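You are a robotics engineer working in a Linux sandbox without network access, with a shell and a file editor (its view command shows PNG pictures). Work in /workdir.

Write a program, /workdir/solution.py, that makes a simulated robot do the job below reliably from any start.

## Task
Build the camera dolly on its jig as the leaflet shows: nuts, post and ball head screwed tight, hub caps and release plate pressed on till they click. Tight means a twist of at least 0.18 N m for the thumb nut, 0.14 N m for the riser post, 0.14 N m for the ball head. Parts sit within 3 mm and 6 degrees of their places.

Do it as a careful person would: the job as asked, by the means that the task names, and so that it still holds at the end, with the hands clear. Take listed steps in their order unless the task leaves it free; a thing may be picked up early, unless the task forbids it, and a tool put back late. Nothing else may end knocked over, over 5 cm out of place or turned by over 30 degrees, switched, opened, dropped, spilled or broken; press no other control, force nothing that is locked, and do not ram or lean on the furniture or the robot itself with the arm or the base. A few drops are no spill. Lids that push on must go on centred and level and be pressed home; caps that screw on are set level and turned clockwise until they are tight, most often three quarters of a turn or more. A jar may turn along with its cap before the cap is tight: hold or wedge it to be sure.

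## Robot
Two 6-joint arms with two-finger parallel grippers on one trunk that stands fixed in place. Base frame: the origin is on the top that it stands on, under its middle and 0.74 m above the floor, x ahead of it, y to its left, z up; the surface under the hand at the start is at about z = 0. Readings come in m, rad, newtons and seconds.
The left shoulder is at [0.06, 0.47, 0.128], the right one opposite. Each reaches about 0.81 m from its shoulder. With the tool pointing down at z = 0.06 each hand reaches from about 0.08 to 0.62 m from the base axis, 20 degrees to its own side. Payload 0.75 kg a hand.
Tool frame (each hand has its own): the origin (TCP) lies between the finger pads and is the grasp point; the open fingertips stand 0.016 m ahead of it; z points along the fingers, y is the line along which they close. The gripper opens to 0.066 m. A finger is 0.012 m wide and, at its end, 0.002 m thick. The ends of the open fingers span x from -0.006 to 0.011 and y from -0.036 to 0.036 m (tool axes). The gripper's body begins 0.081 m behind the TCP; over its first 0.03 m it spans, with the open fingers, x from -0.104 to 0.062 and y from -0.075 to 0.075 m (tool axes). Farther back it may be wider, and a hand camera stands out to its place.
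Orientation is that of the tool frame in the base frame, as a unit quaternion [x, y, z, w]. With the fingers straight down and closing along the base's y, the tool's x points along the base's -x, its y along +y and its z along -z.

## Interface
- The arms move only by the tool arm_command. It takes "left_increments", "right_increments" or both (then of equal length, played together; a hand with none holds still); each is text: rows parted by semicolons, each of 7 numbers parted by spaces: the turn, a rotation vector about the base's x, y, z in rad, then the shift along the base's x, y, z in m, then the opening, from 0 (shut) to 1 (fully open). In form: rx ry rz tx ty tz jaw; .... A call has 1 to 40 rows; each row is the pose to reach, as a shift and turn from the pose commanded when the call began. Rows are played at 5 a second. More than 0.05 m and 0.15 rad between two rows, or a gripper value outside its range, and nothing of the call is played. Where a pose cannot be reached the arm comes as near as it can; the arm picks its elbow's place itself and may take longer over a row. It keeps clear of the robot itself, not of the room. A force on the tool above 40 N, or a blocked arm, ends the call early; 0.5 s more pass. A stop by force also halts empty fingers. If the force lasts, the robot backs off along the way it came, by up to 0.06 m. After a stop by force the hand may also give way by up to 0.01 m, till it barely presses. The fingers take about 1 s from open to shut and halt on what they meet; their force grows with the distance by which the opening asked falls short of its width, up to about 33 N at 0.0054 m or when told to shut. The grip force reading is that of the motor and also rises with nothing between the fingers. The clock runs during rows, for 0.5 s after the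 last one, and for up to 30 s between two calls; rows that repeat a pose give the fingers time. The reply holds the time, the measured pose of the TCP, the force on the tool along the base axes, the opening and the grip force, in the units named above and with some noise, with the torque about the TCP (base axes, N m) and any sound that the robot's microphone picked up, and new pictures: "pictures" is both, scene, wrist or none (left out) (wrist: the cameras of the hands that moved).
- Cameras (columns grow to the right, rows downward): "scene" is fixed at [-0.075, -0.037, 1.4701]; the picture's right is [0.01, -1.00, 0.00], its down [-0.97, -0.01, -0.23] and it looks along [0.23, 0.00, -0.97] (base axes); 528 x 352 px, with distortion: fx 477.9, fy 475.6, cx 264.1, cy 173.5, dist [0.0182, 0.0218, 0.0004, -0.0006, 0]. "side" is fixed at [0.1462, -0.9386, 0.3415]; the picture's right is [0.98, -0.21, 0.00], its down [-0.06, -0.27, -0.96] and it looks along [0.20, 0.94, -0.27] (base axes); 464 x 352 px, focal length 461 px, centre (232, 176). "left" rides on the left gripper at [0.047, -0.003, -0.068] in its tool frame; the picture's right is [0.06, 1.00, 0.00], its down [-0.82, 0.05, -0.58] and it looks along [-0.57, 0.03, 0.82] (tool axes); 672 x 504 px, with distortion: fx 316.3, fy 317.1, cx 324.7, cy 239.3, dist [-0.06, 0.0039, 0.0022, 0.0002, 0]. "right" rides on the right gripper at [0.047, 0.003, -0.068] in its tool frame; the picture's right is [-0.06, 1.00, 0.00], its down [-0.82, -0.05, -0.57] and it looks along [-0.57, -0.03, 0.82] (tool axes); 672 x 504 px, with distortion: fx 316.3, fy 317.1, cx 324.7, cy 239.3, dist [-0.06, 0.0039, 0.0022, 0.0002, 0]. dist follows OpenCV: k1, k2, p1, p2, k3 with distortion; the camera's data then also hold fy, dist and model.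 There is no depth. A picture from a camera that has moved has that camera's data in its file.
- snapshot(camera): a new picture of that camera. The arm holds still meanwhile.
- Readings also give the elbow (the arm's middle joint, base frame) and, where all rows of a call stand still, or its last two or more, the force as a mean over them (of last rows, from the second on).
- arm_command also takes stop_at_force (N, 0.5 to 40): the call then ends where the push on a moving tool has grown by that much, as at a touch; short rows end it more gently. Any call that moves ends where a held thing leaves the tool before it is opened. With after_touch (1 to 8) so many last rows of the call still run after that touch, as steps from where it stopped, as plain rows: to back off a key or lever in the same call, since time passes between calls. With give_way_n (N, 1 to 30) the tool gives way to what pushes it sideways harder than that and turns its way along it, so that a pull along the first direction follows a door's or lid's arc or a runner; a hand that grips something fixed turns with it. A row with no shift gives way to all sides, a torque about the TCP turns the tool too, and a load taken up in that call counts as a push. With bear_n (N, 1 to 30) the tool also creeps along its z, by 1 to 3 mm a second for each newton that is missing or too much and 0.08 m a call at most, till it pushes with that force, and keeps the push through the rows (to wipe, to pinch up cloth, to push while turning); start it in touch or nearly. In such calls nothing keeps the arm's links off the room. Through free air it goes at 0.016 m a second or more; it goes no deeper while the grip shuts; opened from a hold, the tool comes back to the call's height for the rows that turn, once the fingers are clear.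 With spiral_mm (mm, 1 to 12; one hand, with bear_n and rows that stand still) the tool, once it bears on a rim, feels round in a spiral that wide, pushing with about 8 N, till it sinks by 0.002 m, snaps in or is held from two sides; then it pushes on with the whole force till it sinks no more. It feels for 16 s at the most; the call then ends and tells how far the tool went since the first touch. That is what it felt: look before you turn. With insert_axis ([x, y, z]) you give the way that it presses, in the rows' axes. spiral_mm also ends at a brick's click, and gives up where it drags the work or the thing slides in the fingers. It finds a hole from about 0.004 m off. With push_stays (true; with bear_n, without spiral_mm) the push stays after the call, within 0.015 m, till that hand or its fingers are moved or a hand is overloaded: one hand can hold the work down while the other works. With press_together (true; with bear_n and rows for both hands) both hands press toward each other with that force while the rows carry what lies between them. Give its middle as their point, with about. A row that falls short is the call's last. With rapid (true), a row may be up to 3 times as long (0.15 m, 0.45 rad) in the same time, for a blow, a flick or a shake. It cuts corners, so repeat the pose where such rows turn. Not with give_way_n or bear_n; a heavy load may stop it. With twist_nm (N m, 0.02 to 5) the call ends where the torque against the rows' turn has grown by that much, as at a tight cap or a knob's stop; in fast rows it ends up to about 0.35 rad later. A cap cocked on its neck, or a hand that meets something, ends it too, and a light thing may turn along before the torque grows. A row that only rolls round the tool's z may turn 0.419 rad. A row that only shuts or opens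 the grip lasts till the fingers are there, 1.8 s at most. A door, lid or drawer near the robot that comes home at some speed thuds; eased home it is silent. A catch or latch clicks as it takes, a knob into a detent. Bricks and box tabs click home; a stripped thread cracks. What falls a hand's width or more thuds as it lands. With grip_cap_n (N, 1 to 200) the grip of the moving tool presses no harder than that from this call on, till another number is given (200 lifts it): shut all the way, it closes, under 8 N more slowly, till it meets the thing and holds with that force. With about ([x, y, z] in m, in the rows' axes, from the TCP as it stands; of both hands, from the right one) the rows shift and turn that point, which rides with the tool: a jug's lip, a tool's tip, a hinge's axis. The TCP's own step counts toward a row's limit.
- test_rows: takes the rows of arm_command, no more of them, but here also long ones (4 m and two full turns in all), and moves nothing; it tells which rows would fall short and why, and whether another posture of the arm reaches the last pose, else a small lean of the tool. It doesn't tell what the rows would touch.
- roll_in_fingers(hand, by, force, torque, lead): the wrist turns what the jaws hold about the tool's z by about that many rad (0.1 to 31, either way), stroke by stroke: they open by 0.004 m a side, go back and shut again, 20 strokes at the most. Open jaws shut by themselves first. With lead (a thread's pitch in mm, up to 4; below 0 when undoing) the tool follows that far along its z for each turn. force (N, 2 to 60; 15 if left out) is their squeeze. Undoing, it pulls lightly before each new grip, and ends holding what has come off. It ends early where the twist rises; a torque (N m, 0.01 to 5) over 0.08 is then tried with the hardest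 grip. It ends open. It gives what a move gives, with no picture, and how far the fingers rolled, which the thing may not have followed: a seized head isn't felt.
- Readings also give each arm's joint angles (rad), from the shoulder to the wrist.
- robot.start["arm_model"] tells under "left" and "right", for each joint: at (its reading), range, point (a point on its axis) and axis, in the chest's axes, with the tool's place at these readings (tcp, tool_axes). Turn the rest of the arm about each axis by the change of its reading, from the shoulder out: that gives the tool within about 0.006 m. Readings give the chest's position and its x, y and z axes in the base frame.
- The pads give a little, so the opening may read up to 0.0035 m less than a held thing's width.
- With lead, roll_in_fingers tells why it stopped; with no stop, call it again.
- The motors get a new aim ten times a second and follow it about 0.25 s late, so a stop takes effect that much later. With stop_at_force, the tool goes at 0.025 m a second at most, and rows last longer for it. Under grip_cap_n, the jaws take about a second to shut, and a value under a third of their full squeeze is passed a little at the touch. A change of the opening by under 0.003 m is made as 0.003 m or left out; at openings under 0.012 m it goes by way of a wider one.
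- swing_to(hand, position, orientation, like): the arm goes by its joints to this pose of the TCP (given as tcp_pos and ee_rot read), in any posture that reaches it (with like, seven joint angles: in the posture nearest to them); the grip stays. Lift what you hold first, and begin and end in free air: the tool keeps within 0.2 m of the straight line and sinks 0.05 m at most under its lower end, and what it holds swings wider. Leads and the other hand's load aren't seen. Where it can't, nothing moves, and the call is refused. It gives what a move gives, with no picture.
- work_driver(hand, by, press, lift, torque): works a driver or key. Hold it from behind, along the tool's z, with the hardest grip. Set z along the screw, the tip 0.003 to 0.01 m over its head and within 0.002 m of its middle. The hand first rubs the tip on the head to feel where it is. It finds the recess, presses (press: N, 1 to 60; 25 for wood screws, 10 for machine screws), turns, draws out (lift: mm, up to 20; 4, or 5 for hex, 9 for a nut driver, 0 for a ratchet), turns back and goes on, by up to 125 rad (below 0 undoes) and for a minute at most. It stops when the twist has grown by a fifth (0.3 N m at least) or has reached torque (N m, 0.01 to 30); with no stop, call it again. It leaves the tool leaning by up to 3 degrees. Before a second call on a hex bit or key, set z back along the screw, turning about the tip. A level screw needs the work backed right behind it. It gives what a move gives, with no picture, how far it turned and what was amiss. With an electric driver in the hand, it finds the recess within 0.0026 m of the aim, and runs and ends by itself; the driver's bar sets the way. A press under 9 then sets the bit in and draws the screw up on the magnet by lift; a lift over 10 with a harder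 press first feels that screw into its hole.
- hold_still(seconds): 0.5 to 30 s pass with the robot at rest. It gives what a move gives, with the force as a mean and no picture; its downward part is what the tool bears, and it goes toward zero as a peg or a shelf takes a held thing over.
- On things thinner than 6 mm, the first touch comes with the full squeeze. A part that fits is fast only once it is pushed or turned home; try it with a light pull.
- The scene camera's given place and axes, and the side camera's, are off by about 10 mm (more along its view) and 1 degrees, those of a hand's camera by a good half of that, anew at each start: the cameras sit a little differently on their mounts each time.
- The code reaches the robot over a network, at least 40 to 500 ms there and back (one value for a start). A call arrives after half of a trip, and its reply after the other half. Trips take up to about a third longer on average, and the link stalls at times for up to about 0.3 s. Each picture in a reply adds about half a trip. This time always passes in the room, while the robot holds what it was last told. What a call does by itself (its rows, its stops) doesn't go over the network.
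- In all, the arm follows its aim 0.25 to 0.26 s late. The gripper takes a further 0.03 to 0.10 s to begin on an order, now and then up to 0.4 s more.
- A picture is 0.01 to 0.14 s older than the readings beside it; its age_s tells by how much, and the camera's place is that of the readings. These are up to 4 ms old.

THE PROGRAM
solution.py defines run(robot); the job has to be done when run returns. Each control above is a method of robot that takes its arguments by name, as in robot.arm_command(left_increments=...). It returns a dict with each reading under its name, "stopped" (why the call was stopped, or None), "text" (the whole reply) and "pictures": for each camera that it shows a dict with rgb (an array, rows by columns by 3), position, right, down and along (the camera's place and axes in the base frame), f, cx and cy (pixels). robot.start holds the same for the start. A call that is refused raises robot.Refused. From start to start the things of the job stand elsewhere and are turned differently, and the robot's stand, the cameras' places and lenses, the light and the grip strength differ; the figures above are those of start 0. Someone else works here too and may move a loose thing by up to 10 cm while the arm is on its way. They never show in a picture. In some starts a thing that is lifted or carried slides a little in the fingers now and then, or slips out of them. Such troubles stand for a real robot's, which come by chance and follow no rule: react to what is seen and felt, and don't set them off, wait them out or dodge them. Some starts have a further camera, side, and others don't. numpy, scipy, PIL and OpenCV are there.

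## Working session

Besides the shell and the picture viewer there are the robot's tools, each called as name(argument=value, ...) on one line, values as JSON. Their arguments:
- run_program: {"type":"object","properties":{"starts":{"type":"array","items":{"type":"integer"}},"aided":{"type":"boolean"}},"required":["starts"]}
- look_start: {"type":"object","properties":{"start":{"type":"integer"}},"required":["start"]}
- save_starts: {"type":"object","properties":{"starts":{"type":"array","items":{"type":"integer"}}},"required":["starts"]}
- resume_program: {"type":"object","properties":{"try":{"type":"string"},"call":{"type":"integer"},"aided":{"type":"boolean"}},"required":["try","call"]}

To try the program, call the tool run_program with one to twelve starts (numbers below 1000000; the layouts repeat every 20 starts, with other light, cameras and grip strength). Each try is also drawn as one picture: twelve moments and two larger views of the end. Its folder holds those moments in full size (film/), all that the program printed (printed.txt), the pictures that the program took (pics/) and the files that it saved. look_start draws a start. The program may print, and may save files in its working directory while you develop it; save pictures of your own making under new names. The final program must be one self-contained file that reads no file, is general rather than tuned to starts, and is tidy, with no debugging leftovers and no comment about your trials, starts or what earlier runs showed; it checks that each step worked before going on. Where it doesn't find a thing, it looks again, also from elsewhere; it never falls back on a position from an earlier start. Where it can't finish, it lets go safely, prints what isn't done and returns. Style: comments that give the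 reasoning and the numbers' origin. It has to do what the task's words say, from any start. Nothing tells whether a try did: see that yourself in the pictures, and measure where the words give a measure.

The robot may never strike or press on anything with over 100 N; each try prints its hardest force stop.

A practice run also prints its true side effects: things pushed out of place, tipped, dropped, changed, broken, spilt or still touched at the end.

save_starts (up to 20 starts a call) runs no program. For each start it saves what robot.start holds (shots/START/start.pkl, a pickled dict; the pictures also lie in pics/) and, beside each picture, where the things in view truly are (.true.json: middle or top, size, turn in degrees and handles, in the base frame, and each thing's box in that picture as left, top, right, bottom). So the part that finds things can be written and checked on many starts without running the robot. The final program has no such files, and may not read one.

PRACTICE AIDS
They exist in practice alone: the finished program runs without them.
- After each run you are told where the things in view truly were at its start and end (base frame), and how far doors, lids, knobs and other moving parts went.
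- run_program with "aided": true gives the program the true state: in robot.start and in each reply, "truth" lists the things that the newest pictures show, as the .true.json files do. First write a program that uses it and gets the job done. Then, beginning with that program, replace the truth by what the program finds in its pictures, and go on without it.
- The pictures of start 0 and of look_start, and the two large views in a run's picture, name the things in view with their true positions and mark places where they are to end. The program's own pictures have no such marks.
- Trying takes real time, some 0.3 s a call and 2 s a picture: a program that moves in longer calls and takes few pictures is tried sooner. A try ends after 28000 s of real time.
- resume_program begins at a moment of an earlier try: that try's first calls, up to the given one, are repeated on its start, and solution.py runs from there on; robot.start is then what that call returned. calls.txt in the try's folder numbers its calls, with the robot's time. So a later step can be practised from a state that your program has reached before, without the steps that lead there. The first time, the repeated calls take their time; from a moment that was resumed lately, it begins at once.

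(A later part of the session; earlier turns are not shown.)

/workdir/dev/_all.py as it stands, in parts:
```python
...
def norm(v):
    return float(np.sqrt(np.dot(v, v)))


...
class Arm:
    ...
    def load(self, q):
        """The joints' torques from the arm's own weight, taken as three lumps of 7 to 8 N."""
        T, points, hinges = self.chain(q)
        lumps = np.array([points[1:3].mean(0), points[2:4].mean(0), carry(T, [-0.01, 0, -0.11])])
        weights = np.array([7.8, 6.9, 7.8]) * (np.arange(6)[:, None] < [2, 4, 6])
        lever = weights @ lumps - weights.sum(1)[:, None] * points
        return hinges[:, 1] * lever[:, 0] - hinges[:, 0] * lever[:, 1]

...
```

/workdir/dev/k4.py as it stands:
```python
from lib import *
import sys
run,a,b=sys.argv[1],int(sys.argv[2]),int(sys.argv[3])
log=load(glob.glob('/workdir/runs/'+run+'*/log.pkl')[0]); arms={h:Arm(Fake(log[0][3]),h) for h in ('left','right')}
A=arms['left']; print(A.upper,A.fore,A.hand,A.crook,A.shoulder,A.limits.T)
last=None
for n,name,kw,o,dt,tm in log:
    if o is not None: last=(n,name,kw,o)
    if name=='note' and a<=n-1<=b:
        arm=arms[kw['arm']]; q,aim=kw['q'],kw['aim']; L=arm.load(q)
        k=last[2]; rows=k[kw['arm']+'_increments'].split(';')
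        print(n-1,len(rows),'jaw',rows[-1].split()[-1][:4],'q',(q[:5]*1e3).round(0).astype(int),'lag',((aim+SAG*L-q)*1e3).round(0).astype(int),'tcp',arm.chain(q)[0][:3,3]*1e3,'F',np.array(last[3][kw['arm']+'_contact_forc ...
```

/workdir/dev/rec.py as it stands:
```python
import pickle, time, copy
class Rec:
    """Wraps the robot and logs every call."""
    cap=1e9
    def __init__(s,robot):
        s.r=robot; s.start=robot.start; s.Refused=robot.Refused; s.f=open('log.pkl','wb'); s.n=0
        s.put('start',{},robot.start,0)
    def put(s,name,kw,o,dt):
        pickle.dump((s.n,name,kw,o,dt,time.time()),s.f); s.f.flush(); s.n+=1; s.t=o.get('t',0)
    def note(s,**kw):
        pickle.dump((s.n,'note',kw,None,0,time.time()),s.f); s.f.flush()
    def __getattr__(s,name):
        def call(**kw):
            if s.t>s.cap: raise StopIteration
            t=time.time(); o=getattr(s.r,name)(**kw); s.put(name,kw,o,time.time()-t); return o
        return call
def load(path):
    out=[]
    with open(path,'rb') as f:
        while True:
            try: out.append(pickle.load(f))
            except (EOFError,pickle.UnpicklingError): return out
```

```bash
cd /workdir/dev; cat > tt.py <<'E'
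from lib import *
import sys
run=sys.argv[1]; pat=sys.argv[2].split(','); a,b=int(sys.argv[3]),int(sys.argv[4])
log=load(glob.glob('/workdir/runs/'+run+'/log.pkl')[0])
last={}
for n,name,kw,o,dt,tm in log:
    if o is None or not o.get('truth') or not a<=n<=b: continue
    if len(sys.argv)>5: print(o['truth'][:3]); break
    for t in o['truth']:
        if any(p in t['name'] for p in pat):
            k={x:t[x] for x in t if x not in('name','box','size','boxes','handles')}
            s=str(k)
            if last.get(t['name'])!=s: print(n,t['name'],s[:200])
            last[t['name']]=s
E
python tt.py 016_start2 nut 40 140 x; python tt.py 016_start2 nut,deck,axle 40 140; python k4.py 016_start2 79 110; sed -n 80,84p ../runs/016_start2/calls.txt | cut -c1-200
```

```text
[{'name': 'dolly axle', 'centre': [0.297, -0.026, 0.05], 'size': [0.117, 0.022, 0.016], 'yaw': -90.0, 'tilt': 0, 'foot_top_z': [0.042, 0.058]}, {'name': 'skate wheel', 'centre': [0.37, 0.125, 0.037], 'size': [0.052, 0.052, 0.022], 'yaw': 0.0, 'tilt': 90, 'foot_top_z': [0.011, 0.063]}, {'name': 'skate wheel', 'centre': [0.37, -0.175, 0.037], 'size': [0.052, 0.052, 0.022], 'yaw': 0.0, 'tilt': 90, 'foot_top_z': [0.011, 0.063]}]
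40 dolly axle {'centre': [0.297, -0.026, 0.05], 'yaw': -90.0, 'tilt': 0, 'foot_top_z': [0.042, 0.058]}
40 dolly axle {'centre': [0.465, -0.215, 0.019], 'yaw': -90.0, 'tilt': 0, 'foot_top_z': [0.011, 0.027]}
40 thumb nut {'centre': [0.247, 0.03, 0.018], 'yaw': -135.0, 'tilt': 0, 'foot_top_z': [0.011, 0.025]}
40 thumb nut {'centre': [0.388, -0.438, 0.014], 'yaw': 4.0, 'tilt': 90, 'foot_top_z': [-0.005, 0.032]}
40 dolly deck {'centre': [0.365, -0.025, 0.051], 'yaw': -89.0, 'tilt': 0, 'foot_top_z': [0.033, 0.069]}
41 dolly axle {'centre': [0.297, -0.026, 0.05], 'yaw': -90.0, 'tilt': 0, 'foot_top_z': [0.042, 0.058]}
41 dolly axle {'centre': [0.465, -0.215, 0.019], 'yaw': -90.0, 'tilt': 0, 'foot_top_z': [0.011, 0.027]}
41 thumb nut {'centre': [0.247, 0.03, 0.018], 'yaw': -135.0, 'tilt': 0, 'foot_top_z': [0.011, 0.025]}
41 thumb nut {'centre': [0.388, -0.438, 0.014], 'yaw': 4.0, 'tilt': 90, 'foot_top_z': [-0.005, 0.032]}
42 dolly axle {'centre': [0.297, -0.026, 0.05], 'yaw': -90.0, 'tilt': 0, 'foot_top_z': [0.042, 0.058]}
42 dolly axle {'centre': [0.465, -0.215, 0.019], 'yaw': -90.0, 'tilt': 0, 'foot_top_z': [0.011, 0.027]}
42 thumb nut {'centre': [0.247, 0.03, 0.018], 'yaw': -135.0, 'tilt': 0, 'foot_top_z': [0.011, 0.025]}
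42 thumb nut {'centre': [0.388, -0.438, 0.014], 'yaw': 4.0, 'tilt': 90, 'foot_top_z': [-0.005, 0.032]}
43 dolly axle {'centre': [0.297, -0.026, 0.05], 'yaw': -90.0, 'tilt': 0, 'foot_top_z': [0.042, 0.058]}
43 dolly axle {'centre': [0.465, -0.215, 0.019], 'yaw': -90.0, 'tilt': 0, 'foot_top_z': [0.011, 0.027]}
43 thumb nut {'centre': [0.247, 0.03, 0.018], 'yaw': -136.0, 'tilt': 0, 'foot_top_z': [0.011, 0.025]}
43 thumb nut {'centre': [0.388, -0.438, 0.014], 'yaw': 4.0, 'tilt': 90, 'foot_top_z': [-0.005, 0.032]}
44 dolly axle {'centre': [0.297, -0.026, 0.05], 'yaw': -90.0, 'tilt': 0, 'foot_top_z': [0.042, 0.058]}
44 dolly axle {'centre': [0.465, -0.215, 0.019], 'yaw': -90.0, 'tilt': 0, 'foot_top_z': [0.011, 0.027]}
44 thumb nut {'centre': [0.247, 0.029, 0.045], 'yaw': -136.0, 'tilt': 0, 'foot_top_z': [0.038, 0.052]}
44 thumb nut {'centre': [0.388, -0.438, 0.014], 'yaw': 4.0, 'tilt': 90, 'foot_top_z': [-0.005, 0.032]}
45 dolly axle {'centre': [0.297, -0.026, 0.05], 'yaw': -90.0, 'tilt': 0, 'foot_top_z': [0.042, 0.058]}
45 dolly axle {'centre': [0.465, -0.215, 0.019], 'yaw': -90.0, 'tilt': 0, 'foot_top_z': [0.011, 0.027]}
45 thumb nut {'centre': [0.299, -0.027, 0.101], 'yaw': -14.0, 'tilt': 1, 'foot_top_z': [0.094, 0.108]}
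45 thumb nut {'centre': [0.388, -0.438, 0.014], 'yaw': 4.0, 'tilt': 90, 'foot_top_z': [-0.005, 0.032]}
46 dolly axle {'centre': [0.297, -0.026, 0.05], 'yaw': -90.0, 'tilt': 0, 'foot_top_z': [0.042, 0.058]}
46 dolly axle {'centre': [0.465, -0.215, 0.019], 'yaw': -90.0, 'tilt': 0, 'foot_top_z': [0.011, 0.027]}
46 thumb nut {'centre': [0.298, -0.027, 0.076], 'yaw': -14.0, 'tilt': 2, 'foot_top_z': [0.069, 0.084]}
46 thumb nut {'centre': [0.388, -0.438, 0.014], 'yaw': 4.0, 'tilt': 90, 'foot_top_z': [-0.005, 0.032]}
47 dolly axle {'centre': [0.297, -0.026, 0.05], 'yaw': -90.0, 'tilt': 0, 'foot_top_z': [0.042, 0.058]}
47 dolly axle {'centre': [0.465, -0.215, 0.019], 'yaw': -90.0, 'tilt': 0, 'foot_top_z': [0.011, 0.027]}
47 thumb nut {'centre': [0.298, -0.028, 0.076], 'yaw': -14.0, 'tilt': 2, 'foot_top_z': [0.069, 0.084]}
47 thumb nut {'centre': [0.388, -0.438, 0.014], 'yaw': 4.0, 'tilt': 90, 'foot_top_z': [-0.005, 0.032]}
48 dolly axle {'centre': [0.297, -0.026, 0.05], 'yaw': -90.0, 'tilt': 0, 'foot_top_z': [0.042, 0.058]}
48 dolly axle {'centre': [0.465, -0.215, 0.019], 'yaw': -90.0, 'tilt': 0, 'foot_top_z': [0.011, 0.027]}
48 thumb nut {'centre': [0.297, -0.027, 0.075], 'yaw': -14.0, 'tilt': 2, 'foot_top_z': [0.067, 0.082]}
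48 thumb nut {'centre': [0.388, -0.438, 0.014], 'yaw': 4.0, 'tilt': 90, 'foot_top_z': [-0.005, 0.032]}
49 dolly axle {'centre': [0.297, -0.026, 0.05], 'yaw': -90.0, 'tilt': 0, 'foot_top_z': [0.042, 0.058]}
49 dolly axle {'centre': [0.465, -0.215, 0.019], 'yaw': -90.0, 'tilt': 0, 'foot_top_z': [0.011, 0.027]}
49 thumb nut {'centre': [0.297, -0.026, 0.071], 'yaw': -14.0, 'tilt': 0, 'foot_top_z': [0.064, 0.078]}
49 thumb nut {'centre': [0.388, -0.438, 0.014], 'yaw': 4.0, 'tilt': 90, 'foot_top_z': [-0.005, 0.032]}
50 dolly axle {'centre': [0.297, -0.026, 0.05], 'yaw': -90.0, 'tilt': 0, 'foot_top_z': [0.042, 0.058]}
50 dolly axle {'centre': [0.465, -0.215, 0.019], 'yaw': -90.0, 'tilt': 0, 'foot_top_z': [0.011, 0.027]}
50 thumb nut {'centre': [0.297, -0.026, 0.071], 'yaw': -14.0, 'tilt': 0, 'foot_top_z': [0.064, 0.078]}
50 thumb nut {'centre': [0.388, -0.438, 0.014], 'yaw': 4.0, 'tilt': 90, 'foot_top_z': [-0.005, 0.032]}
51 dolly axle {'centre': [0.297, -0.026, 0.05], 'yaw': -90.0, 'tilt': 0, 'foot_top_z': [0.042, 0.058]}
51 dolly axle {'centre': [0.465, -0.215, 0.019], 'yaw': -90.0, 'tilt': 0, 'foot_top_z': [0.011, 0.027]}
51 thumb nut {'centre': [0.297, -0.026, 0.07], 'yaw': 38.0, 'tilt': 0, 'foot_top_z': [0.063, 0.077]}
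51 thumb nut {'centre': [0.388, -0.438, 0.014], 'yaw': 4.0, 'tilt': 90, 'foot_top_z': [-0.005, 0.032]}
52 dolly axle {'centre': [0.297, -0.026, 0.05], 'yaw': -90.0, 'tilt': 0, 'foot_top_z': [0.042, 0.058]}
52 dolly axle {'centre': [0.465, -0.215, 0.019], 'yaw': -90.0, 'tilt': 0, 'foot_top_z': [0.011, 0.027]}
52 thumb nut {'centre': [0.297, -0.026, 0.07], 'yaw': 37.0, 'tilt': 0, 'foot_top_z': [0.063, 0.077]}
52 thumb nut {'centre': [0.388, -0.438, 0.014], 'yaw': 4.0, 'tilt': 90, 'foot_top_z': [-0.005, 0.032]}
53 dolly axle {'centre': [0.297, -0.026, 0.05], 'yaw': -90.0, 'tilt': 0, 'foot_top_z': [0.042, 0.058]}
53 dolly axle {'centre': [0.465, -0.215, 0.019], 'yaw': -90.0, 'tilt': 0, 'foot_top_z': [0.011, 0.027]}
53 thumb nut {'centre': [0.297, -0.026, 0.07], 'yaw': 37.0, 'tilt': 0, 'foot_top_z': [0.063, 0.077]}
53 thumb nut {'centre': [0.388, -0.438, 0.014], 'yaw': 4.0, 'tilt': 90, 'foot_top_z': [-0.005, 0.032]}
54 dolly axle {'centre': [0.297, -0.026, 0.05], 'yaw': -90.0, 'tilt': 0, 'foot_top_z': [0.042, 0.058]}
54 dolly axle {'centre': [0.465, -0.215, 0.019], 'yaw': -90.0, 'tilt': 0, 'foot_top_z': [0.011, 0.027]}
54 thumb nut {'centre': [0.297, -0.026, 0.07], 'yaw': 37.0, 'tilt': 0, 'foot_top_z': [0.063, 0.077]}
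54 thumb nut {'centre': [0.388, -0.438, 0.014], 'yaw': 4.0, 'tilt': 90, 'foot_top_z': [-0.005, 0.032]}
55 dolly axle {'centre': [0.297, -0.026, 0.05], 'yaw': -90.0, 'tilt': 0, 'foot_top_z': [0.042, 0.058]}
55 dolly axle {'centre': [0.465, -0.215, 0.019], 'yaw': -90.0, 'tilt': 0, 'foot_top_z': [0.011, 0.027]}
55 thumb nut {'centre': [0.297, -0.026, 0.07], 'yaw': 37.0, 'tilt': 0, 'foot_top_z': [0.063, 0.077]}
55 thumb nut {'centre': [0.388, -0.438, 0.014], 'yaw': 4.0, 'tilt': 90, 'foot_top_z': [-0.005, 0.032]}
56 dolly axle {'centre': [0.297, -0.025, 0.051], 'yaw': -90.0, 'tilt': 0, 'foot_top_z': [0.043, 0.06]}
56 dolly axle {'centre': [0.465, -0.215, 0.019], 'yaw': -90.0, 'tilt': 0, 'foot_top_z': [0.011, 0.027]}
56 thumb nut {'centre': [0.297, -0.025, 0.07], 'yaw': 61.0, 'tilt': 0, 'foot_top_z': [0.063, 0.077]}
56 thumb nut {'centre': [0.388, -0.438, 0.014], 'yaw': 4.0, 'tilt': 90, 'foot_top_z': [-0.005, 0.032]}
56 dolly deck {'centre': [0.365, -0.025, 0.052], 'yaw': -90.0, 'tilt': 0, 'foot_top_z': [0.033, 0.07]}
57 dolly axle {'centre': [0.297, -0.025, 0.05], 'yaw': -90.0, 'tilt': 0, 'foot_top_z': [0.042, 0.058]}
57 dolly axle {'centre': [0.465, -0.215, 0.019], 'yaw': -90.0, 'tilt': 0, 'foot_top_z': [0.011, 0.027]}
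57 thumb nut {'centre': [0.297, -0.025, 0.069], 'yaw': 61.0, 'tilt': 0, 'foot_top_z': [0.062, 0.076]}
57 thumb nut {'centre': [0.388, -0.438, 0.014], 'yaw': 4.0, 'tilt': 90, 'foot_top_z': [-0.005, 0.032]}
57 dolly deck {'centre': [0.365, -0.025, 0.051], 'yaw': -90.0, 'tilt': 0, 'foot_top_z': [0.033, 0.069]}
58 dolly axle {'centre': [0.297, -0.025, 0.05], 'yaw': -90.0, 'tilt': 0, 'foot_top_z': [0.042, 0.058]}
58 dolly axle {'centre': [0.465, -0.215, 0.019], 'yaw': -90.0, 'tilt': 0, 'foot_top_z': [0.011, 0.027]}
58 thumb nut {'centre': [0.297, -0.025, 0.069], 'yaw': 61.0, 'tilt': 0, 'foot_top_z': [0.062, 0.076]}
58 thumb nut {'centre': [0.388, -0.438, 0.014], 'yaw': 4.0, 'tilt': 90, 'foot_top_z': [-0.005, 0.032]}
59 dolly axle {'centre': [0.297, -0.025, 0.05], 'yaw': -90.0, 'tilt': 0, 'foot_top_z': [0.042, 0.058]}
59 dolly axle {'centre': [0.465, -0.215, 0.019], 'yaw': -90.0, 'tilt': 0, 'foot_top_z': [0.011, 0.027]}
59 thumb nut {'centre': [0.297, -0.025, 0.069], 'yaw': 61.0, 'tilt': 0, 'foot_top_z': [0.062, 0.076]}
59 thumb nut {'centre': [0.388, -0.438, 0.014], 'yaw': 4.0, 'tilt': 90, 'foot_top_z': [-0.005, 0.032]}
60 dolly axle {'centre': [0.297, -0.025, 0.05], 'yaw': -90.0, 'tilt': 0, 'foot_top_z': [0.042, 0.058]}
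60 dolly axle {'centre': [0.465, -0.215, 0.019], 'yaw': -90.0, 'tilt': 0, 'foot_top_z': [0.011, 0.027]}
60 thumb nut {'centre': [0.297, -0.025, 0.068], 'yaw': 85.0, 'tilt': 0, 'foot_top_z': [0.061, 0.075]}
60 thumb nut {'centre': [0.388, -0.438, 0.014], 'yaw': 4.0, 'tilt': 90, 'foot_top_z': [-0.005, 0.032]}
61 dolly axle {'centre': [0.297, -0.025, 0.05], 'yaw': -90.0, 'tilt': 0, 'foot_top_z': [0.042, 0.058]}
61 dolly axle {'centre': [0.465, -0.215, 0.019], 'yaw': -90.0, 'tilt': 0, 'foot_top_z': [0.011, 0.027]}
61 thumb nut {'centre': [0.297, -0.025, 0.068], 'yaw': 84.0, 'tilt': 0, 'foot_top_z': [0.061, 0.075]}
61 thumb nut {'centre': [0.388, -0.438, 0.014], 'yaw': 4.0, 'tilt': 90, 'foot_top_z': [-0.005, 0.032]}
62 dolly axle {'centre': [0.297, -0.025, 0.05], 'yaw': -90.0, 'tilt': 0, 'foot_top_z': [0.042, 0.058]}
62 dolly axle {'centre': [0.465, -0.215, 0.019], 'yaw': -90.0, 'tilt': 0, 'foot_top_z': [0.011, 0.027]}
62 thumb nut {'centre': [0.297, -0.025, 0.068], 'yaw': 84.0, 'tilt': 0, 'foot_top_z': [0.061, 0.075]}
62 thumb nut {'centre': [0.388, -0.438, 0.014], 'yaw': 4.0, 'tilt': 90, 'foot_top_z': [-0.005, 0.032]}
63 dolly axle {'centre': [0.297, -0.025, 0.05], 'yaw': -90.0, 'tilt': 0, 'foot_top_z': [0.042, 0.058]}
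63 dolly axle {'centre': [0.465, -0.215, 0.019], 'yaw': -90.0, 'tilt': 0, 'foot_top_z': [0.011, 0.027]}
63 thumb nut {'centre': [0.297, -0.025, 0.068], 'yaw': 84.0, 'tilt': 0, 'foot_top_z': [0.061, 0.075]}
63 thumb nut {'centre': [0.388, -0.438, 0.014], 'yaw': 4.0, 'tilt': 90, 'foot_top_z': [-0.005, 0.032]}
64 dolly axle {'centre': [0.297, -0.024, 0.053], 'yaw': -91.0, 'tilt': 1, 'foot_top_z': [0.044, 0.061]}
64 dolly axle {'centre': [0.465, -0.215, 0.019], 'yaw': -90.0, 'tilt': 0, 'foot_top_z': [0.011, 0.027]}
64 thumb nut {'centre': [0.297, -0.025, 0.07], 'yaw': 109.0, 'tilt': 1, 'foot_top_z': [0.063, 0.077]}
64 thumb nut {'centre': [0.388, -0.438, 0.014], 'yaw': 4.0, 'tilt': 90, 'foot_top_z': [-0.005, 0.032]}
64 dolly deck {'centre': [0.365, -0.025, 0.053], 'yaw': -91.0, 'tilt': 1, 'foot_top_z': [0.033, 0.072]}
65 dolly axle {'centre': [0.297, -0.025, 0.05], 'yaw': -90.0, 'tilt': 0, 'foot_top_z': [0.042, 0.058]}
65 dolly axle {'centre': [0.465, -0.215, 0.019], 'yaw': -90.0, 'tilt': 0, 'foot_top_z': [0.011, 0.027]}
65 thumb nut {'centre': [0.297, -0.025, 0.067], 'yaw': 108.0, 'tilt': 0, 'foot_top_z': [0.06, 0.074]}
65 thumb nut {'centre': [0.388, -0.438, 0.014], 'yaw': 4.0, 'tilt': 90, 'foot_top_z': [-0.005, 0.032]}
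65 dolly deck {'centre': [0.365, -0.025, 0.051], 'yaw': -91.0, 'tilt': 0, 'foot_top_z': [0.033, 0.069]}
66 dolly axle {'centre': [0.297, -0.025, 0.05], 'yaw': -90.0, 'tilt': 0, 'foot_top_z': [0.042, 0.058]}
66 dolly axle {'centre': [0.465, -0.215, 0.019], 'yaw': -90.0, 'tilt': 0, 'foot_top_z': [0.011, 0.027]}
66 thumb nut {'centre': [0.297, -0.025, 0.067], 'yaw': 108.0, 'tilt': 0, 'foot_top_z': [0.06, 0.074]}
66 thumb nut {'centre': [0.388, -0.438, 0.014], 'yaw': 4.0, 'tilt': 90, 'foot_top_z': [-0.005, 0.032]}
67 dolly axle {'centre': [0.297, -0.025, 0.05], 'yaw': -90.0, 'tilt': 0, 'foot_top_z': [0.042, 0.058]}
67 dolly axle {'centre': [0.465, -0.215, 0.019], 'yaw': -90.0, 'tilt': 0, 'foot_top_z': [0.011, 0.027]}
67 thumb nut {'centre': [0.297, -0.025, 0.067], 'yaw': 108.0, 'tilt': 0, 'foot_top_z': [0.06, 0.074]}
67 thumb nut {'centre': [0.388, -0.438, 0.014], 'yaw': 4.0, 'tilt': 90, 'foot_top_z': [-0.005, 0.032]}
68 dolly axle {'centre': [0.297, -0.024, 0.05], 'yaw': -90.0, 'tilt': 0, 'foot_top_z': [0.042, 0.058]}
68 dolly axle {'centre': [0.465, -0.215, 0.019], 'yaw': -90.0, 'tilt': 0, 'foot_top_z': [0.011, 0.027]}
68 thumb nut {'centre': [0.297, -0.025, 0.067], 'yaw': 108.0, 'tilt': 0, 'foot_top_z': [0.06, 0.074]}
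68 thumb nut {'centre': [0.388, -0.438, 0.014], 'yaw': 4.0, 'tilt': 90, 'foot_top_z': [-0.005, 0.032]}
68 dolly deck {'centre': [0.365, -0.025, 0.051], 'yaw': -90.0, 'tilt': 0, 'foot_top_z': [0.033, 0.069]}
69 dolly axle {'centre': [0.298, -0.024, 0.05], 'yaw': -90.0, 'tilt': 0, 'foot_top_z': [0.042, 0.058]}
69 dolly axle {'centre': [0.465, -0.215, 0.019], 'yaw': -90.0, 'tilt': 0, 'foot_top_z': [0.011, 0.027]}
69 thumb nut {'centre': [0.297, -0.024, 0.067], 'yaw': 129.0, 'tilt': 0, 'foot_top_z': [0.059, 0.074]}
69 thumb nut {'centre': [0.388, -0.438, 0.014], 'yaw': 4.0, 'tilt': 90, 'foot_top_z': [-0.005, 0.032]}
70 dolly axle {'centre': [0.298, -0.024, 0.05], 'yaw': -90.0, 'tilt': 0, 'foot_top_z': [0.042, 0.058]}
70 dolly axle {'centre': [0.465, -0.215, 0.019], 'yaw': -90.0, 'tilt': 0, 'foot_top_z': [0.011, 0.027]}
70 thumb nut {'centre': [0.297, -0.024, 0.066], 'yaw': 128.0, 'tilt': 0, 'foot_top_z': [0.059, 0.073]}
70 thumb nut {'centre': [0.388, -0.438, 0.014], 'yaw': 4.0, 'tilt': 90, 'foot_top_z': [-0.005, 0.032]}
71 dolly axle {'centre': [0.298, -0.024, 0.05], 'yaw': -90.0, 'tilt': 0, 'foot_top_z': [0.042, 0.058]}
71 dolly axle {'centre': [0.465, -0.215, 0.019], 'yaw': -90.0, 'tilt': 0, 'foot_top_z': [0.011, 0.027]}
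71 thumb nut {'centre': [0.297, -0.024, 0.066], 'yaw': 128.0, 'tilt': 0, 'foot_top_z': [0.059, 0.073]}
71 thumb nut {'centre': [0.388, -0.438, 0.014], 'yaw': 4.0, 'tilt': 90, 'foot_top_z': [-0.005, 0.032]}
72 dolly axle {'centre': [0.298, -0.024, 0.05], 'yaw': -90.0, 'tilt': 0, 'foot_top_z': [0.042, 0.058]}
72 dolly axle {'centre': [0.465, -0.215, 0.019], 'yaw': -90.0, 'tilt': 0, 'foot_top_z': [0.011, 0.027]}
72 thumb nut {'centre': [0.297, -0.024, 0.066], 'yaw': 128.0, 'tilt': 0, 'foot_top_z': [0.059, 0.073]}
72 thumb nut {'centre': [0.388, -0.438, 0.014], 'yaw': 4.0, 'tilt': 90, 'foot_top_z': [-0.005, 0.032]}
73 dolly axle {'centre': [0.297, -0.025, 0.05], 'yaw': -90.0, 'tilt': 0, 'foot_top_z': [0.042, 0.058]}
73 dolly axle {'centre': [0.465, -0.215, 0.019], 'yaw': -90.0, 'tilt': 0, 'foot_top_z': [0.011, 0.027]}
73 thumb nut {'centre': [0.297, -0.025, 0.066], 'yaw': 129.0, 'tilt': 0, 'foot_top_z': [0.059, 0.073]}
73 thumb nut {'centre': [0.388, -0.438, 0.014], 'yaw': 4.0, 'tilt': 90, 'foot_top_z': [-0.005, 0.032]}
< truncated lines 144-319 >
...': 0, 'foot_top_z': [0.042, 0.058]}
115 dolly axle {'centre': [0.465, -0.214, 0.019], 'yaw': -90.0, 'tilt': 0, 'foot_top_z': [0.011, 0.027]}
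115 thumb nut {'centre': [0.297, -0.022, 0.065], 'yaw': -20.0, 'tilt': 0, 'foot_top_z': [0.058, 0.072]}
115 thumb nut {'centre': [0.388, -0.438, 0.014], 'yaw': 4.0, 'tilt': 90, 'foot_top_z': [-0.005, 0.032]}
115 dolly deck {'centre': [0.365, -0.024, 0.051], 'yaw': -91.0, 'tilt': 0, 'foot_top_z': [0.033, 0.069]}
116 dolly axle {'centre': [0.298, -0.022, 0.05], 'yaw': -91.0, 'tilt': 0, 'foot_top_z': [0.042, 0.058]}
116 dolly axle {'centre': [0.465, -0.214, 0.019], 'yaw': -90.0, 'tilt': 0, 'foot_top_z': [0.011, 0.027]}
116 thumb nut {'centre': [0.297, -0.022, 0.065], 'yaw': -20.0, 'tilt': 0, 'foot_top_z': [0.058, 0.072]}
116 thumb nut {'centre': [0.388, -0.438, 0.014], 'yaw': 4.0, 'tilt': 90, 'foot_top_z': [-0.005, 0.032]}
117 dolly axle {'centre': [0.298, -0.022, 0.05], 'yaw': -91.0, 'tilt': 0, 'foot_top_z': [0.042, 0.058]}
117 dolly axle {'centre': [0.465, -0.214, 0.019], 'yaw': -90.0, 'tilt': 0, 'foot_top_z': [0.011, 0.027]}
117 thumb nut {'centre': [0.297, -0.022, 0.065], 'yaw': -20.0, 'tilt': 0, 'foot_top_z': [0.058, 0.072]}
117 thumb nut {'centre': [0.388, -0.438, 0.014], 'yaw': 4.0, 'tilt': 90, 'foot_top_z': [-0.005, 0.032]}
118 dolly axle {'centre': [0.298, -0.022, 0.05], 'yaw': -91.0, 'tilt': 0, 'foot_top_z': [0.042, 0.058]}
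118 dolly axle {'centre': [0.465, -0.214, 0.019], 'yaw': -90.0, 'tilt': 0, 'foot_top_z': [0.011, 0.027]}
118 thumb nut {'centre': [0.297, -0.022, 0.065], 'yaw': -20.0, 'tilt': 0, 'foot_top_z': [0.058, 0.072]}
118 thumb nut {'centre': [0.388, -0.438, 0.014], 'yaw': 4.0, 'tilt': 90, 'foot_top_z': [-0.005, 0.032]}
119 dolly axle {'centre': [0.298, -0.022, 0.05], 'yaw': -91.0, 'tilt': 0, 'foot_top_z': [0.042, 0.058]}
119 dolly axle {'centre': [0.465, -0.214, 0.019], 'yaw': -90.0, 'tilt': 0, 'foot_top_z': [0.011, 0.027]}
119 thumb nut {'centre': [0.297, -0.022, 0.065], 'yaw': -20.0, 'tilt': 0, 'foot_top_z': [0.058, 0.072]}
119 thumb nut {'centre': [0.388, -0.438, 0.014], 'yaw': 4.0, 'tilt': 90, 'foot_top_z': [-0.005, 0.032]}
120 dolly axle {'centre': [0.298, -0.022, 0.05], 'yaw': -91.0, 'tilt': 0, 'foot_top_z': [0.042, 0.058]}
120 dolly axle {'centre': [0.465, -0.214, 0.019], 'yaw': -90.0, 'tilt': 0, 'foot_top_z': [0.011, 0.027]}
120 thumb nut {'centre': [0.297, -0.022, 0.065], 'yaw': -20.0, 'tilt': 0, 'foot_top_z': [0.058, 0.072]}
120 thumb nut {'centre': [0.388, -0.438, 0.014], 'yaw': 4.0, 'tilt': 90, 'foot_top_z': [-0.005, 0.032]}
121 dolly axle {'centre': [0.298, -0.022, 0.05], 'yaw': -91.0, 'tilt': 0, 'foot_top_z': [0.042, 0.058]}
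121 dolly axle {'centre': [0.465, -0.214, 0.019], 'yaw': -90.0, 'tilt': 0, 'foot_top_z': [0.011, 0.027]}
121 thumb nut {'centre': [0.297, -0.022, 0.065], 'yaw': -20.0, 'tilt': 0, 'foot_top_z': [0.058, 0.072]}
121 thumb nut {'centre': [0.388, -0.438, 0.014], 'yaw': 4.0, 'tilt': 90, 'foot_top_z': [-0.005, 0.032]}
122 dolly axle {'centre': [0.298, -0.022, 0.05], 'yaw': -91.0, 'tilt': 0, 'foot_top_z': [0.042, 0.058]}
122 dolly axle {'centre': [0.465, -0.214, 0.019], 'yaw': -90.0, 'tilt': 0, 'foot_top_z': [0.011, 0.027]}
122 thumb nut {'centre': [0.297, -0.022, 0.065], 'yaw': -20.0, 'tilt': 0, 'foot_top_z': [0.058, 0.072]}
122 thumb nut {'centre': [0.388, -0.438, 0.014], 'yaw': 4.0, 'tilt': 90, 'foot_top_z': [-0.005, 0.032]}
123 dolly axle {'centre': [0.298, -0.022, 0.05], 'yaw': -91.0, 'tilt': 0, 'foot_top_z': [0.042, 0.058]}
123 dolly axle {'centre': [0.465, -0.214, 0.019], 'yaw': -90.0, 'tilt': 0, 'foot_top_z': [0.011, 0.027]}
123 thumb nut {'centre': [0.297, -0.022, 0.065], 'yaw': -20.0, 'tilt': 0, 'foot_top_z': [0.058, 0.072]}
123 thumb nut {'centre': [0.388, -0.438, 0.014], 'yaw': 4.0, 'tilt': 90, 'foot_top_z': [-0.005, 0.032]}
124 dolly axle {'centre': [0.298, -0.022, 0.05], 'yaw': -91.0, 'tilt': 0, 'foot_top_z': [0.042, 0.058]}
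124 dolly axle {'centre': [0.465, -0.214, 0.019], 'yaw': -90.0, 'tilt': 0, 'foot_top_z': [0.011, 0.027]}
124 thumb nut {'centre': [0.297, -0.022, 0.065], 'yaw': -20.0, 'tilt': 0, 'foot_top_z': [0.058, 0.072]}
124 thumb nut {'centre': [0.388, -0.438, 0.014], 'yaw': 4.0, 'tilt': 90, 'foot_top_z': [-0.005, 0.032]}
125 dolly axle {'centre': [0.298, -0.022, 0.05], 'yaw': -91.0, 'tilt': 0, 'foot_top_z': [0.042, 0.058]}
125 dolly axle {'centre': [0.465, -0.214, 0.019], 'yaw': -90.0, 'tilt': 0, 'foot_top_z': [0.011, 0.027]}
125 thumb nut {'centre': [0.297, -0.022, 0.065], 'yaw': -20.0, 'tilt': 0, 'foot_top_z': [0.058, 0.072]}
125 thumb nut {'centre': [0.388, -0.438, 0.014], 'yaw': 4.0, 'tilt': 90, 'foot_top_z': [-0.005, 0.032]}
126 dolly axle {'centre': [0.298, -0.022, 0.05], 'yaw': -91.0, 'tilt': 0, 'foot_top_z': [0.042, 0.058]}
126 dolly axle {'centre': [0.465, -0.214, 0.019], 'yaw': -90.0, 'tilt': 0, 'foot_top_z': [0.011, 0.027]}
126 thumb nut {'centre': [0.297, -0.022, 0.065], 'yaw': -20.0, 'tilt': 0, 'foot_top_z': [0.058, 0.072]}
126 thumb nut {'centre': [0.388, -0.438, 0.014], 'yaw': 4.0, 'tilt': 90, 'foot_top_z': [-0.005, 0.032]}
127 dolly axle {'centre': [0.298, -0.022, 0.05], 'yaw': -91.0, 'tilt': 0, 'foot_top_z': [0.042, 0.058]}
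127 dolly axle {'centre': [0.465, -0.214, 0.019], 'yaw': -90.0, 'tilt': 0, 'foot_top_z': [0.011, 0.027]}
127 thumb nut {'centre': [0.297, -0.022, 0.065], 'yaw': -20.0, 'tilt': 0, 'foot_top_z': [0.058, 0.072]}
127 thumb nut {'centre': [0.388, -0.438, 0.014], 'yaw': 4.0, 'tilt': 90, 'foot_top_z': [-0.005, 0.032]}
128 dolly axle {'centre': [0.298, -0.022, 0.05], 'yaw': -91.0, 'tilt': 0, 'foot_top_z': [0.042, 0.058]}
128 dolly axle {'centre': [0.465, -0.214, 0.019], 'yaw': -90.0, 'tilt': 0, 'foot_top_z': [0.011, 0.027]}
128 thumb nut {'centre': [0.297, -0.022, 0.065], 'yaw': -20.0, 'tilt': 0, 'foot_top_z': [0.058, 0.072]}
128 thumb nut {'centre': [0.388, -0.438, 0.014], 'yaw': 4.0, 'tilt': 90, 'foot_top_z': [-0.005, 0.032]}
129 dolly axle {'centre': [0.298, -0.022, 0.05], 'yaw': -91.0, 'tilt': 0, 'foot_top_z': [0.042, 0.058]}
129 dolly axle {'centre': [0.465, -0.214, 0.019], 'yaw': -90.0, 'tilt': 0, 'foot_top_z': [0.011, 0.027]}
129 thumb nut {'centre': [0.297, -0.022, 0.065], 'yaw': -20.0, 'tilt': 0, 'foot_top_z': [0.058, 0.072]}
129 thumb nut {'centre': [0.388, -0.438, 0.014], 'yaw': 4.0, 'tilt': 90, 'foot_top_z': [-0.005, 0.032]}
130 dolly axle {'centre': [0.298, -0.022, 0.05], 'yaw': -91.0, 'tilt': 0, 'foot_top_z': [0.042, 0.058]}
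130 dolly axle {'centre': [0.465, -0.214, 0.019], 'yaw': -90.0, 'tilt': 0, 'foot_top_z': [0.011, 0.027]}
130 thumb nut {'centre': [0.297, -0.022, 0.065], 'yaw': -20.0, 'tilt': 0, 'foot_top_z': [0.058, 0.072]}
130 thumb nut {'centre': [0.388, -0.438, 0.014], 'yaw': 4.0, 'tilt': 90, 'foot_top_z': [-0.005, 0.032]}
131 dolly axle {'centre': [0.298, -0.022, 0.05], 'yaw': -91.0, 'tilt': 0, 'foot_top_z': [0.042, 0.058]}
131 dolly axle {'centre': [0.465, -0.214, 0.019], 'yaw': -90.0, 'tilt': 0, 'foot_top_z': [0.011, 0.027]}
131 thumb nut {'centre': [0.297, -0.022, 0.065], 'yaw': -20.0, 'tilt': 0, 'foot_top_z': [0.058, 0.072]}
131 thumb nut {'centre': [0.388, -0.438, 0.014], 'yaw': 4.0, 'tilt': 90, 'foot_top_z': [-0.005, 0.032]}
132 dolly axle {'centre': [0.298, -0.022, 0.05], 'yaw': -91.0, 'tilt': 0, 'foot_top_z': [0.042, 0.058]}
132 dolly axle {'centre': [0.465, -0.214, 0.019], 'yaw': -90.0, 'tilt': 0, 'foot_top_z': [0.011, 0.027]}
132 thumb nut {'centre': [0.297, -0.022, 0.065], 'yaw': -20.0, 'tilt': 0, 'foot_top_z': [0.058, 0.072]}
132 thumb nut {'centre': [0.388, -0.438, 0.014], 'yaw': 4.0, 'tilt': 90, 'foot_top_z': [-0.005, 0.032]}
133 dolly axle {'centre': [0.298, -0.022, 0.05], 'yaw': -91.0, 'tilt': 0, 'foot_top_z': [0.042, 0.058]}
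133 dolly axle {'centre': [0.465, -0.214, 0.019], 'yaw': -90.0, 'tilt': 0, 'foot_top_z': [0.011, 0.027]}
133 thumb nut {'centre': [0.297, -0.022, 0.065], 'yaw': -20.0, 'tilt': 0, 'foot_top_z': [0.058, 0.072]}
133 thumb nut {'centre': [0.388, -0.438, 0.014], 'yaw': 4.0, 'tilt': 90, 'foot_top_z': [-0.005, 0.032]}
134 dolly axle {'centre': [0.298, -0.022, 0.05], 'yaw': -91.0, 'tilt': 0, 'foot_top_z': [0.042, 0.058]}
134 dolly axle {'centre': [0.465, -0.214, 0.019], 'yaw': -90.0, 'tilt': 0, 'foot_top_z': [0.011, 0.027]}
134 thumb nut {'centre': [0.297, -0.022, 0.065], 'yaw': -20.0, 'tilt': 0, 'foot_top_z': [0.058, 0.072]}
134 thumb nut {'centre': [0.388, -0.438, 0.014], 'yaw': 4.0, 'tilt': 90, 'foot_top_z': [-0.005, 0.032]}
135 dolly axle {'centre': [0.297, -0.022, 0.05], 'yaw': -91.0, 'tilt': 0, 'foot_top_z': [0.042, 0.058]}
135 dolly axle {'centre': [0.465, -0.214, 0.019], 'yaw': -90.0, 'tilt': 0, 'foot_top_z': [0.011, 0.027]}
135 thumb nut {'centre': [0.297, -0.022, 0.065], 'yaw': -20.0, 'tilt': 0, 'foot_top_z': [0.058, 0.072]}
135 thumb nut {'centre': [0.388, -0.438, 0.014], 'yaw': 4.0, 'tilt': 90, 'foot_top_z': [-0.005, 0.032]}
136 dolly axle {'centre': [0.296, -0.023, 0.068], 'yaw': -90.0, 'tilt': 2, 'foot_top_z': [0.059, 0.078]}
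136 dolly axle {'centre': [0.465, -0.214, 0.019], 'yaw': -90.0, 'tilt': 0, 'foot_top_z': [0.011, 0.027]}
136 thumb nut {'centre': [0.296, -0.023, 0.083], 'yaw': -19.0, 'tilt': 2, 'foot_top_z': [0.076, 0.091]}
136 thumb nut {'centre': [0.388, -0.438, 0.014], 'yaw': 4.0, 'tilt': 90, 'foot_top_z': [-0.005, 0.032]}
136 dolly deck {'centre': [0.364, -0.023, 0.068], 'yaw': -90.0, 'tilt': 2, 'foot_top_z': [0.048, 0.088]}
137 dolly axle {'centre': [0.296, -0.028, 0.072], 'yaw': 19.0, 'tilt': 6, 'foot_top_z': [0.058, 0.086]}
137 dolly axle {'centre': [0.465, -0.214, 0.019], 'yaw': -90.0, 'tilt': 0, 'foot_top_z': [0.011, 0.027]}
137 thumb nut {'centre': [0.295, -0.028, 0.087], 'yaw': 90.0, 'tilt': 6, 'foot_top_z': [0.078, 0.095]}
137 thumb nut {'centre': [0.388, -0.438, 0.014], 'yaw': 4.0, 'tilt': 90, 'foot_top_z': [-0.005, 0.032]}
137 dolly deck {'centre': [0.274, 0.036, 0.071], 'yaw': 19.0, 'tilt': 6, 'foot_top_z': [0.048, 0.094]}
138 dolly axle {'centre': [0.296, -0.028, 0.072], 'yaw': 19.0, 'tilt': 6, 'foot_top_z': [0.058, 0.086]}
138 dolly axle {'centre': [0.465, -0.214, 0.019], 'yaw': -90.0, 'tilt': 0, 'foot_top_z': [0.011, 0.027]}
138 thumb nut {'centre': [0.294, -0.029, 0.087], 'yaw': 90.0, 'tilt': 6, 'foot_top_z': [0.078, 0.095]}
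138 thumb nut {'centre': [0.388, -0.438, 0.014], 'yaw': 4.0, 'tilt': 90, 'foot_top_z': [-0.005, 0.032]}
139 dolly axle {'centre': [0.418, -0.364, 0.069], 'yaw': -162.0, 'tilt': 6, 'foot_top_z': [0.055, 0.084]}
139 dolly axle {'centre': [0.465, -0.214, 0.019], 'yaw': -90.0, 'tilt': 0, 'foot_top_z': [0.011, 0.027]}
139 thumb nut {'centre': [0.419, -0.363, 0.084], 'yaw': -91.0, 'tilt': 6, 'foot_top_z': [0.075, 0.093]}
139 thumb nut {'centre': [0.388, -0.438, 0.014], 'yaw': 4.0, 'tilt': 90, 'foot_top_z': [-0.005, 0.032]}
139 dolly deck {'centre': [0.439, -0.428, 0.069], 'yaw': -162.0, 'tilt': 6, 'foot_top_z': [0.046, 0.092]}
140 dolly axle {'centre': [0.417, -0.364, 0.045], 'yaw': -162.0, 'tilt': 7, 'foot_top_z': [0.031, 0.06]}
140 dolly axle {'centre': [0.465, -0.214, 0.019], 'yaw': -90.0, 'tilt': 0, 'foot_top_z': [0.011, 0.027]}
140 thumb nut {'centre': [0.419, -0.363, 0.06], 'yaw': -91.0, 'tilt': 7, 'foot_top_z': [0.052, 0.069]}
140 thumb nut {'centre': [0.388, -0.438, 0.014], 'yaw': 4.0, 'tilt': 90, 'foot_top_z': [-0.005, 0.032]}
140 dolly deck {'centre': [0.438, -0.428, 0.045], 'yaw': -162.0, 'tilt': 7, 'foot_top_z': [0.022, 0.068]}
0.30587296382648793 0.2999604973992409 0.1997092386445855 0.1961377482779368 [0.06 0.47 0.13] [[-3.05 -1.82  0.03 -3.05 -1.83 -3.05]
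 [ 3.05  1.22  3.11  3.05  2.20  3.05]]
79 15 jaw 0.00 q [1120  782  861    7 1519] lag [    1    -1     7    -1    -8 -2552] tcp [297.72 -24.68  77.88] F [ 5 -9  6]
81 4 jaw 0.60 q [1120  781  852    7 1527] lag [ 0  0  7  0 -6  4] tcp [297.87 -24.99  80.49] F [-3  8 -2]
82 9 jaw 0.60 q [1120  781  852    7 1525] lag [ 0  0  6  1 -8 14] tcp [297.99 -25.31  80.91] F [-1  2 -2]
83 2 jaw 0.60 q [1123  784  852    5 1520] lag [ 1 24 -1  4 -5 -7] tcp [297.19 -26.63  79.10] F [-2  5  0]
84 4 jaw 0.00 q [1123  784  852    5 1518] lag [1 0 0 0 2 2] tcp [297.63 -26.82  79.09] F [ 2 -5  0]
85 1 jaw 0.00 q [1123  784  852    5 1519] lag [ 1  0  0  0  2 -6] tcp [297.63 -26.73  79.09] F [ 2 -3 -1]
86 1 jaw 0.00 q [1123  784  852    3 1520] lag [ 0  0  0  1  0 -5] tcp [297.63 -26.41  79.10] F [-2  5  1]
87 1 jaw 0.00 q [1123  784  852    3 1520] lag [ 0  0  0  2  0 -5] tcp [297.63 -26.41  79.10] F [-2  4  0]
88 1 jaw 0.00 q [1123  784  852    3 1521] lag [  0   0   0   2   0 -11] tcp [297.64 -26.33  79.19] F [-2  5  1]
89 1 jaw 0.00 q [1123  784  852    3 1522] lag [ 0  0  0  2 -1 -9] tcp [297.52 -26.27  79.20] F [-2  4  0]
90 1 jaw 0.00 q [1123  784  851    3 1522] lag [  0   0   2   2  -2 -11] tcp [297.54 -26.32  79.31] F [-3  4  0]
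91 1 jaw 0.00 q [1123  785  850    3 1523] lag [ 0 -1  2  2 -2 -9] tcp [297.55 -26.33  79.28] F [-3  5 -2]
92 1 jaw 0.00 q [1124  784  852    2 1522] lag [  0  -1   1   3  -2 -11] tcp [297.39 -26.29  78.99] F [ 2 -5 -1]
93 1 jaw 0.00 q [1123  785  851    3 1523] lag [ 0 -1  2  2 -2 -9] tcp [297.45 -26.33  79.09] F [-2  5 -2]
94 1 jaw 0.00 q [1123  785  851    3 1523] lag [  0  -1   2   2  -2 -13] tcp [297.45 -26.33  79.09] F [ 1 -4  0]
95 1 jaw 0.00 q [1124  784  852    3 1522] lag [  0   0   0   2  -1 -11] tcp [297.28 -26.29  79.01] F [ 4 -9  3]
96 1 jaw 0.00 q [1124  784  852    3 1522] lag [  0   0   0   2  -2 -13] tcp [297.29 -26.29  79.10] F [-2  4  0]
97 1 jaw 0.00 q [1124  784  853    3 1521] lag [  0   0   0   2   0 -15] tcp [297.22 -26.44  78.99] F [ 4 -9  3]
98 1 jaw 0.00 q [1124  784  853    4 1521] lag [  0   0   0   2   0 -11] tcp [297.26 -26.42  78.99] F [ 2 -6  0]
99 1 jaw 0.00 q [1124  784  853    3 1520] lag [  0   0  -1   2   0 -19] tcp [297.20 -26.42  78.99] F [ 4 -8  3]
100 1 jaw 0.00 q [1124  784  853    3 1520] lag [  0   0  -1   2   0 -12] tcp [297.20 -26.42  78.99] F [-2  3  0]
101 1 jaw 0.00 q [1124  784  852    3 1522] lag [ -1   0   0   2  -2 -12] tcp [297.10 -26.40  79.29] F [-5 10 -4]
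102 1 jaw 0.00 q [1123  784  852    5 1522] lag [ 0  0  0  0 -2 -5] tcp [297.13 -26.39  79.39] F [ 1 -6  0]
103 1 jaw 0.00 q [1124  783  853    3 1520] lag [  0   1  -1   2   0 -13] tcp [297.21 -26.43  79.18] F [ 4 -9  2]
104 1 jaw 0.00 q [1124  783  854    3 1519] lag [ -1   1  -1   2   1 -19] tcp [297.14 -26.59  79.26] F [-1  3  1]
105 1 jaw 0.00 q [1124  783  852    3 1520] lag [-1  0  0  2  0 -8] tcp [297.02 -26.72  79.38] F [-1  4  0]
106 14 jaw 0.00 q [1146  776  852   26 1555] lag [  -23     8     1   -20   -33 -3781] tcp [279.29 -27.63  83.58] F [-2  5 -2]
108 4 jaw 0.60 q [1146  776  844   28 1566] lag [ 0  0  6  0 -6  0] tcp [278.76 -27.37  86.18] F [-2  4 -2]
109 6 jaw 0.60 q [1164  776  844   44 1527] lag [-18   0   6 -17  31  46] tcp [270.20 -39.63  86.42] F [  7 -27   1]
110 6 jaw 0.60 q [1164  754  885   35 1481] lag [-42  -4   7 -38   5  17] tcp [272.31 -39.95  85.98] F [ -5 -18   3]
80 270.8 s swing_to
81 272.6 s arm_command
82 275.1 s arm_command
83 276.2 s arm_command
84 277.6 s arm_command
```

```bash
cd /workdir/dev; cat > tt.py <<'E'
"""tt.py RUN name a b : truth of the thing of that name nearest the hand (rel. to the deck's start), on change"""
from rec import load
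import sys,glob,numpy as np
run=sys.argv[1]; pats=sys.argv[2].split(','); a,b=int(sys.argv[3]),int(sys.argv[4])
log=load(glob.glob('/workdir/runs/'+run+'/log.pkl')[0]); last=None; O=None; out=[]
for n,name,kw,o,dt,tm in log:
    if o is None or not o.get('truth'): continue
    if O is None:
        d=[t for t in o['truth'] if 'deck' in t['name']]
        if d: O=np.array(d[0]['centre'])*[1,1,0]
    if not a<=n<=b: continue
    h=kw.get('hand') or ('left' if 'left_increments' in kw else 'right'); p=np.array(o[h+'_tcp_pos']); s=''
    for pat in pats:
        ts=[t for t in o['truth'] if pat in t['name']]
        if ts:
            t=min(ts,key=lambda t:np.linalg.norm(t['centre']-p)); c=(t['centre']-O)*1e3
            s+=' %s %.0f,%.0f z%.0f y%.0f t%d'%(pat[0],c[0],c[1],t['foot_top_z'][0]*1e3,t['yaw'],t['tilt'])
    if s!=last: out.append('[%d]%s'%(n,s))
    last=s
print(' |'.join(out)[:3500])
E
python tt.py 016_start2 nut,deck 74 109; python - <<'E'
from rec import load
log=load('/workdir/runs/016_start2/log.pkl')
print([ (n,o['left_gripper_width'],o['left_finger_force']) for n,name,kw,o,dt,tm in log if o and 83<=n<=107])
print([o['text'] for n,name,kw,o,dt,tm in log if o and n==106][0][:700])
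E
```

```text
[74] n -68,0 z59 y154 t0 d 0,0 z33 y-90 t0 |[75] n -68,0 z58 y153 t0 d 0,0 z33 y-90 t0 |[78] n -67,0 z60 y153 t0 d 1,0 z33 y-90 t0 |[79] n -68,1 z58 y-3 t0 d 0,0 z33 y-91 t0 |[80] n -68,1 z58 y-2 t0 d 0,0 z33 y-91 t0 |[85] n -68,1 z58 y-3 t0 d 0,0 z33 y-91 t0 |[86] n -68,1 z58 y-4 t0 d 0,0 z33 y-91 t0 |[87] n -68,1 z58 y-5 t0 d 0,0 z33 y-91 t0 |[88] n -68,1 z58 y-6 t0 d 0,0 z33 y-91 t0 |[89] n -68,1 z58 y-7 t0 d 0,0 z33 y-91 t0 |[90] n -68,1 z58 y-8 t0 d 0,0 z33 y-91 t0 |[91] n -68,1 z58 y-9 t0 d 0,0 z33 y-91 t0 |[93] n -68,1 z58 y-10 t0 d 0,0 z33 y-91 t0 |[94] n -68,1 z58 y-11 t0 d 0,0 z33 y-91 t0 |[95] n -68,1 z58 y-12 t0 d 0,0 z33 y-91 t0 |[96] n -68,1 z58 y-13 t0 d 0,0 z33 y-91 t0 |[98] n -68,1 z58 y-14 t0 d 0,0 z33 y-91 t0 |[100] n -68,1 z58 y-15 t0 d 0,0 z33 y-91 t0 |[101] n -68,1 z58 y-16 t0 d 0,0 z33 y-91 t0 |[102] n -68,1 z58 y-17 t0 d 0,0 z33 y-91 t0 |[106] n -68,0 z58 y-19 t0 d 0,0 z33 y-90 t0 |[109] n -68,3 z58 y-20 t1 d 0,1 z33 y-91 t1
[(83, 0.04, 0.1), (84, 0.0268, 33.8), (85, 0.0268, 33.1), (86, 0.0268, 33.4), (87, 0.0268, 33.2), (88, 0.0268, 33.0), (89, 0.0268, 33.1), (90, 0.0268, 33.9), (91, 0.0268, 32.9), (92, 0.0268, 33.1), (93, 0.0268, 32.2), (94, 0.0268, 32.8), (95, 0.0268, 33.2), (96, 0.0268, 33.0), (97, 0.0268, 33.1), (98, 0.0268, 32.4), (99, 0.0268, 32.5), (100, 0.0268, 33.1), (101, 0.0268, 32.9), (102, 0.0268, 33.4), (103, 0.0268, 33.0), (104, 0.0264, 33.6), (105, 0.0268, 13.7), (106, 0.0032, 0.1), (107, 0.0, 24.8)]
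t: 298.7
left_tcp_pos: [0.2793, -0.0276, 0.0836]
left_ee_rot: [0.156, 0.987, 0.011, -0.022]
left_contact_force: [-2.5, 5.2, -2.1]
left_moment: [-0.08, -0.05, -0.01]
left_gripper_width: 0.0032
left_finger_force: 0.1
left_joint angles: [1.147, 0.777, 0.0, 0.852, 0.026, 1.555, 0.831]
left_elbow: [0.1639, 0.2401, 0.3001]
right_tcp_pos: [0.3449, -0.3161, 0.2134]
right_ee_rot: [0.835, 0.457, 0.273, -0.137]
right_contact_force: [-0.4, 0.5, 0.1]
right_moment: [-0.01, 0.0, -0.01]
right_gripper_width: 0.066
right_finger_force: 0.0
right_joint angles: [0.26, -0.426, 0.0, 2.164, 0.478, 0.962, 2.211]
right_elbow: [-0.0071, -0.488, 0.426]
left joints allow a turn about the tool's z of: [3.84, -2.094]
ches
```

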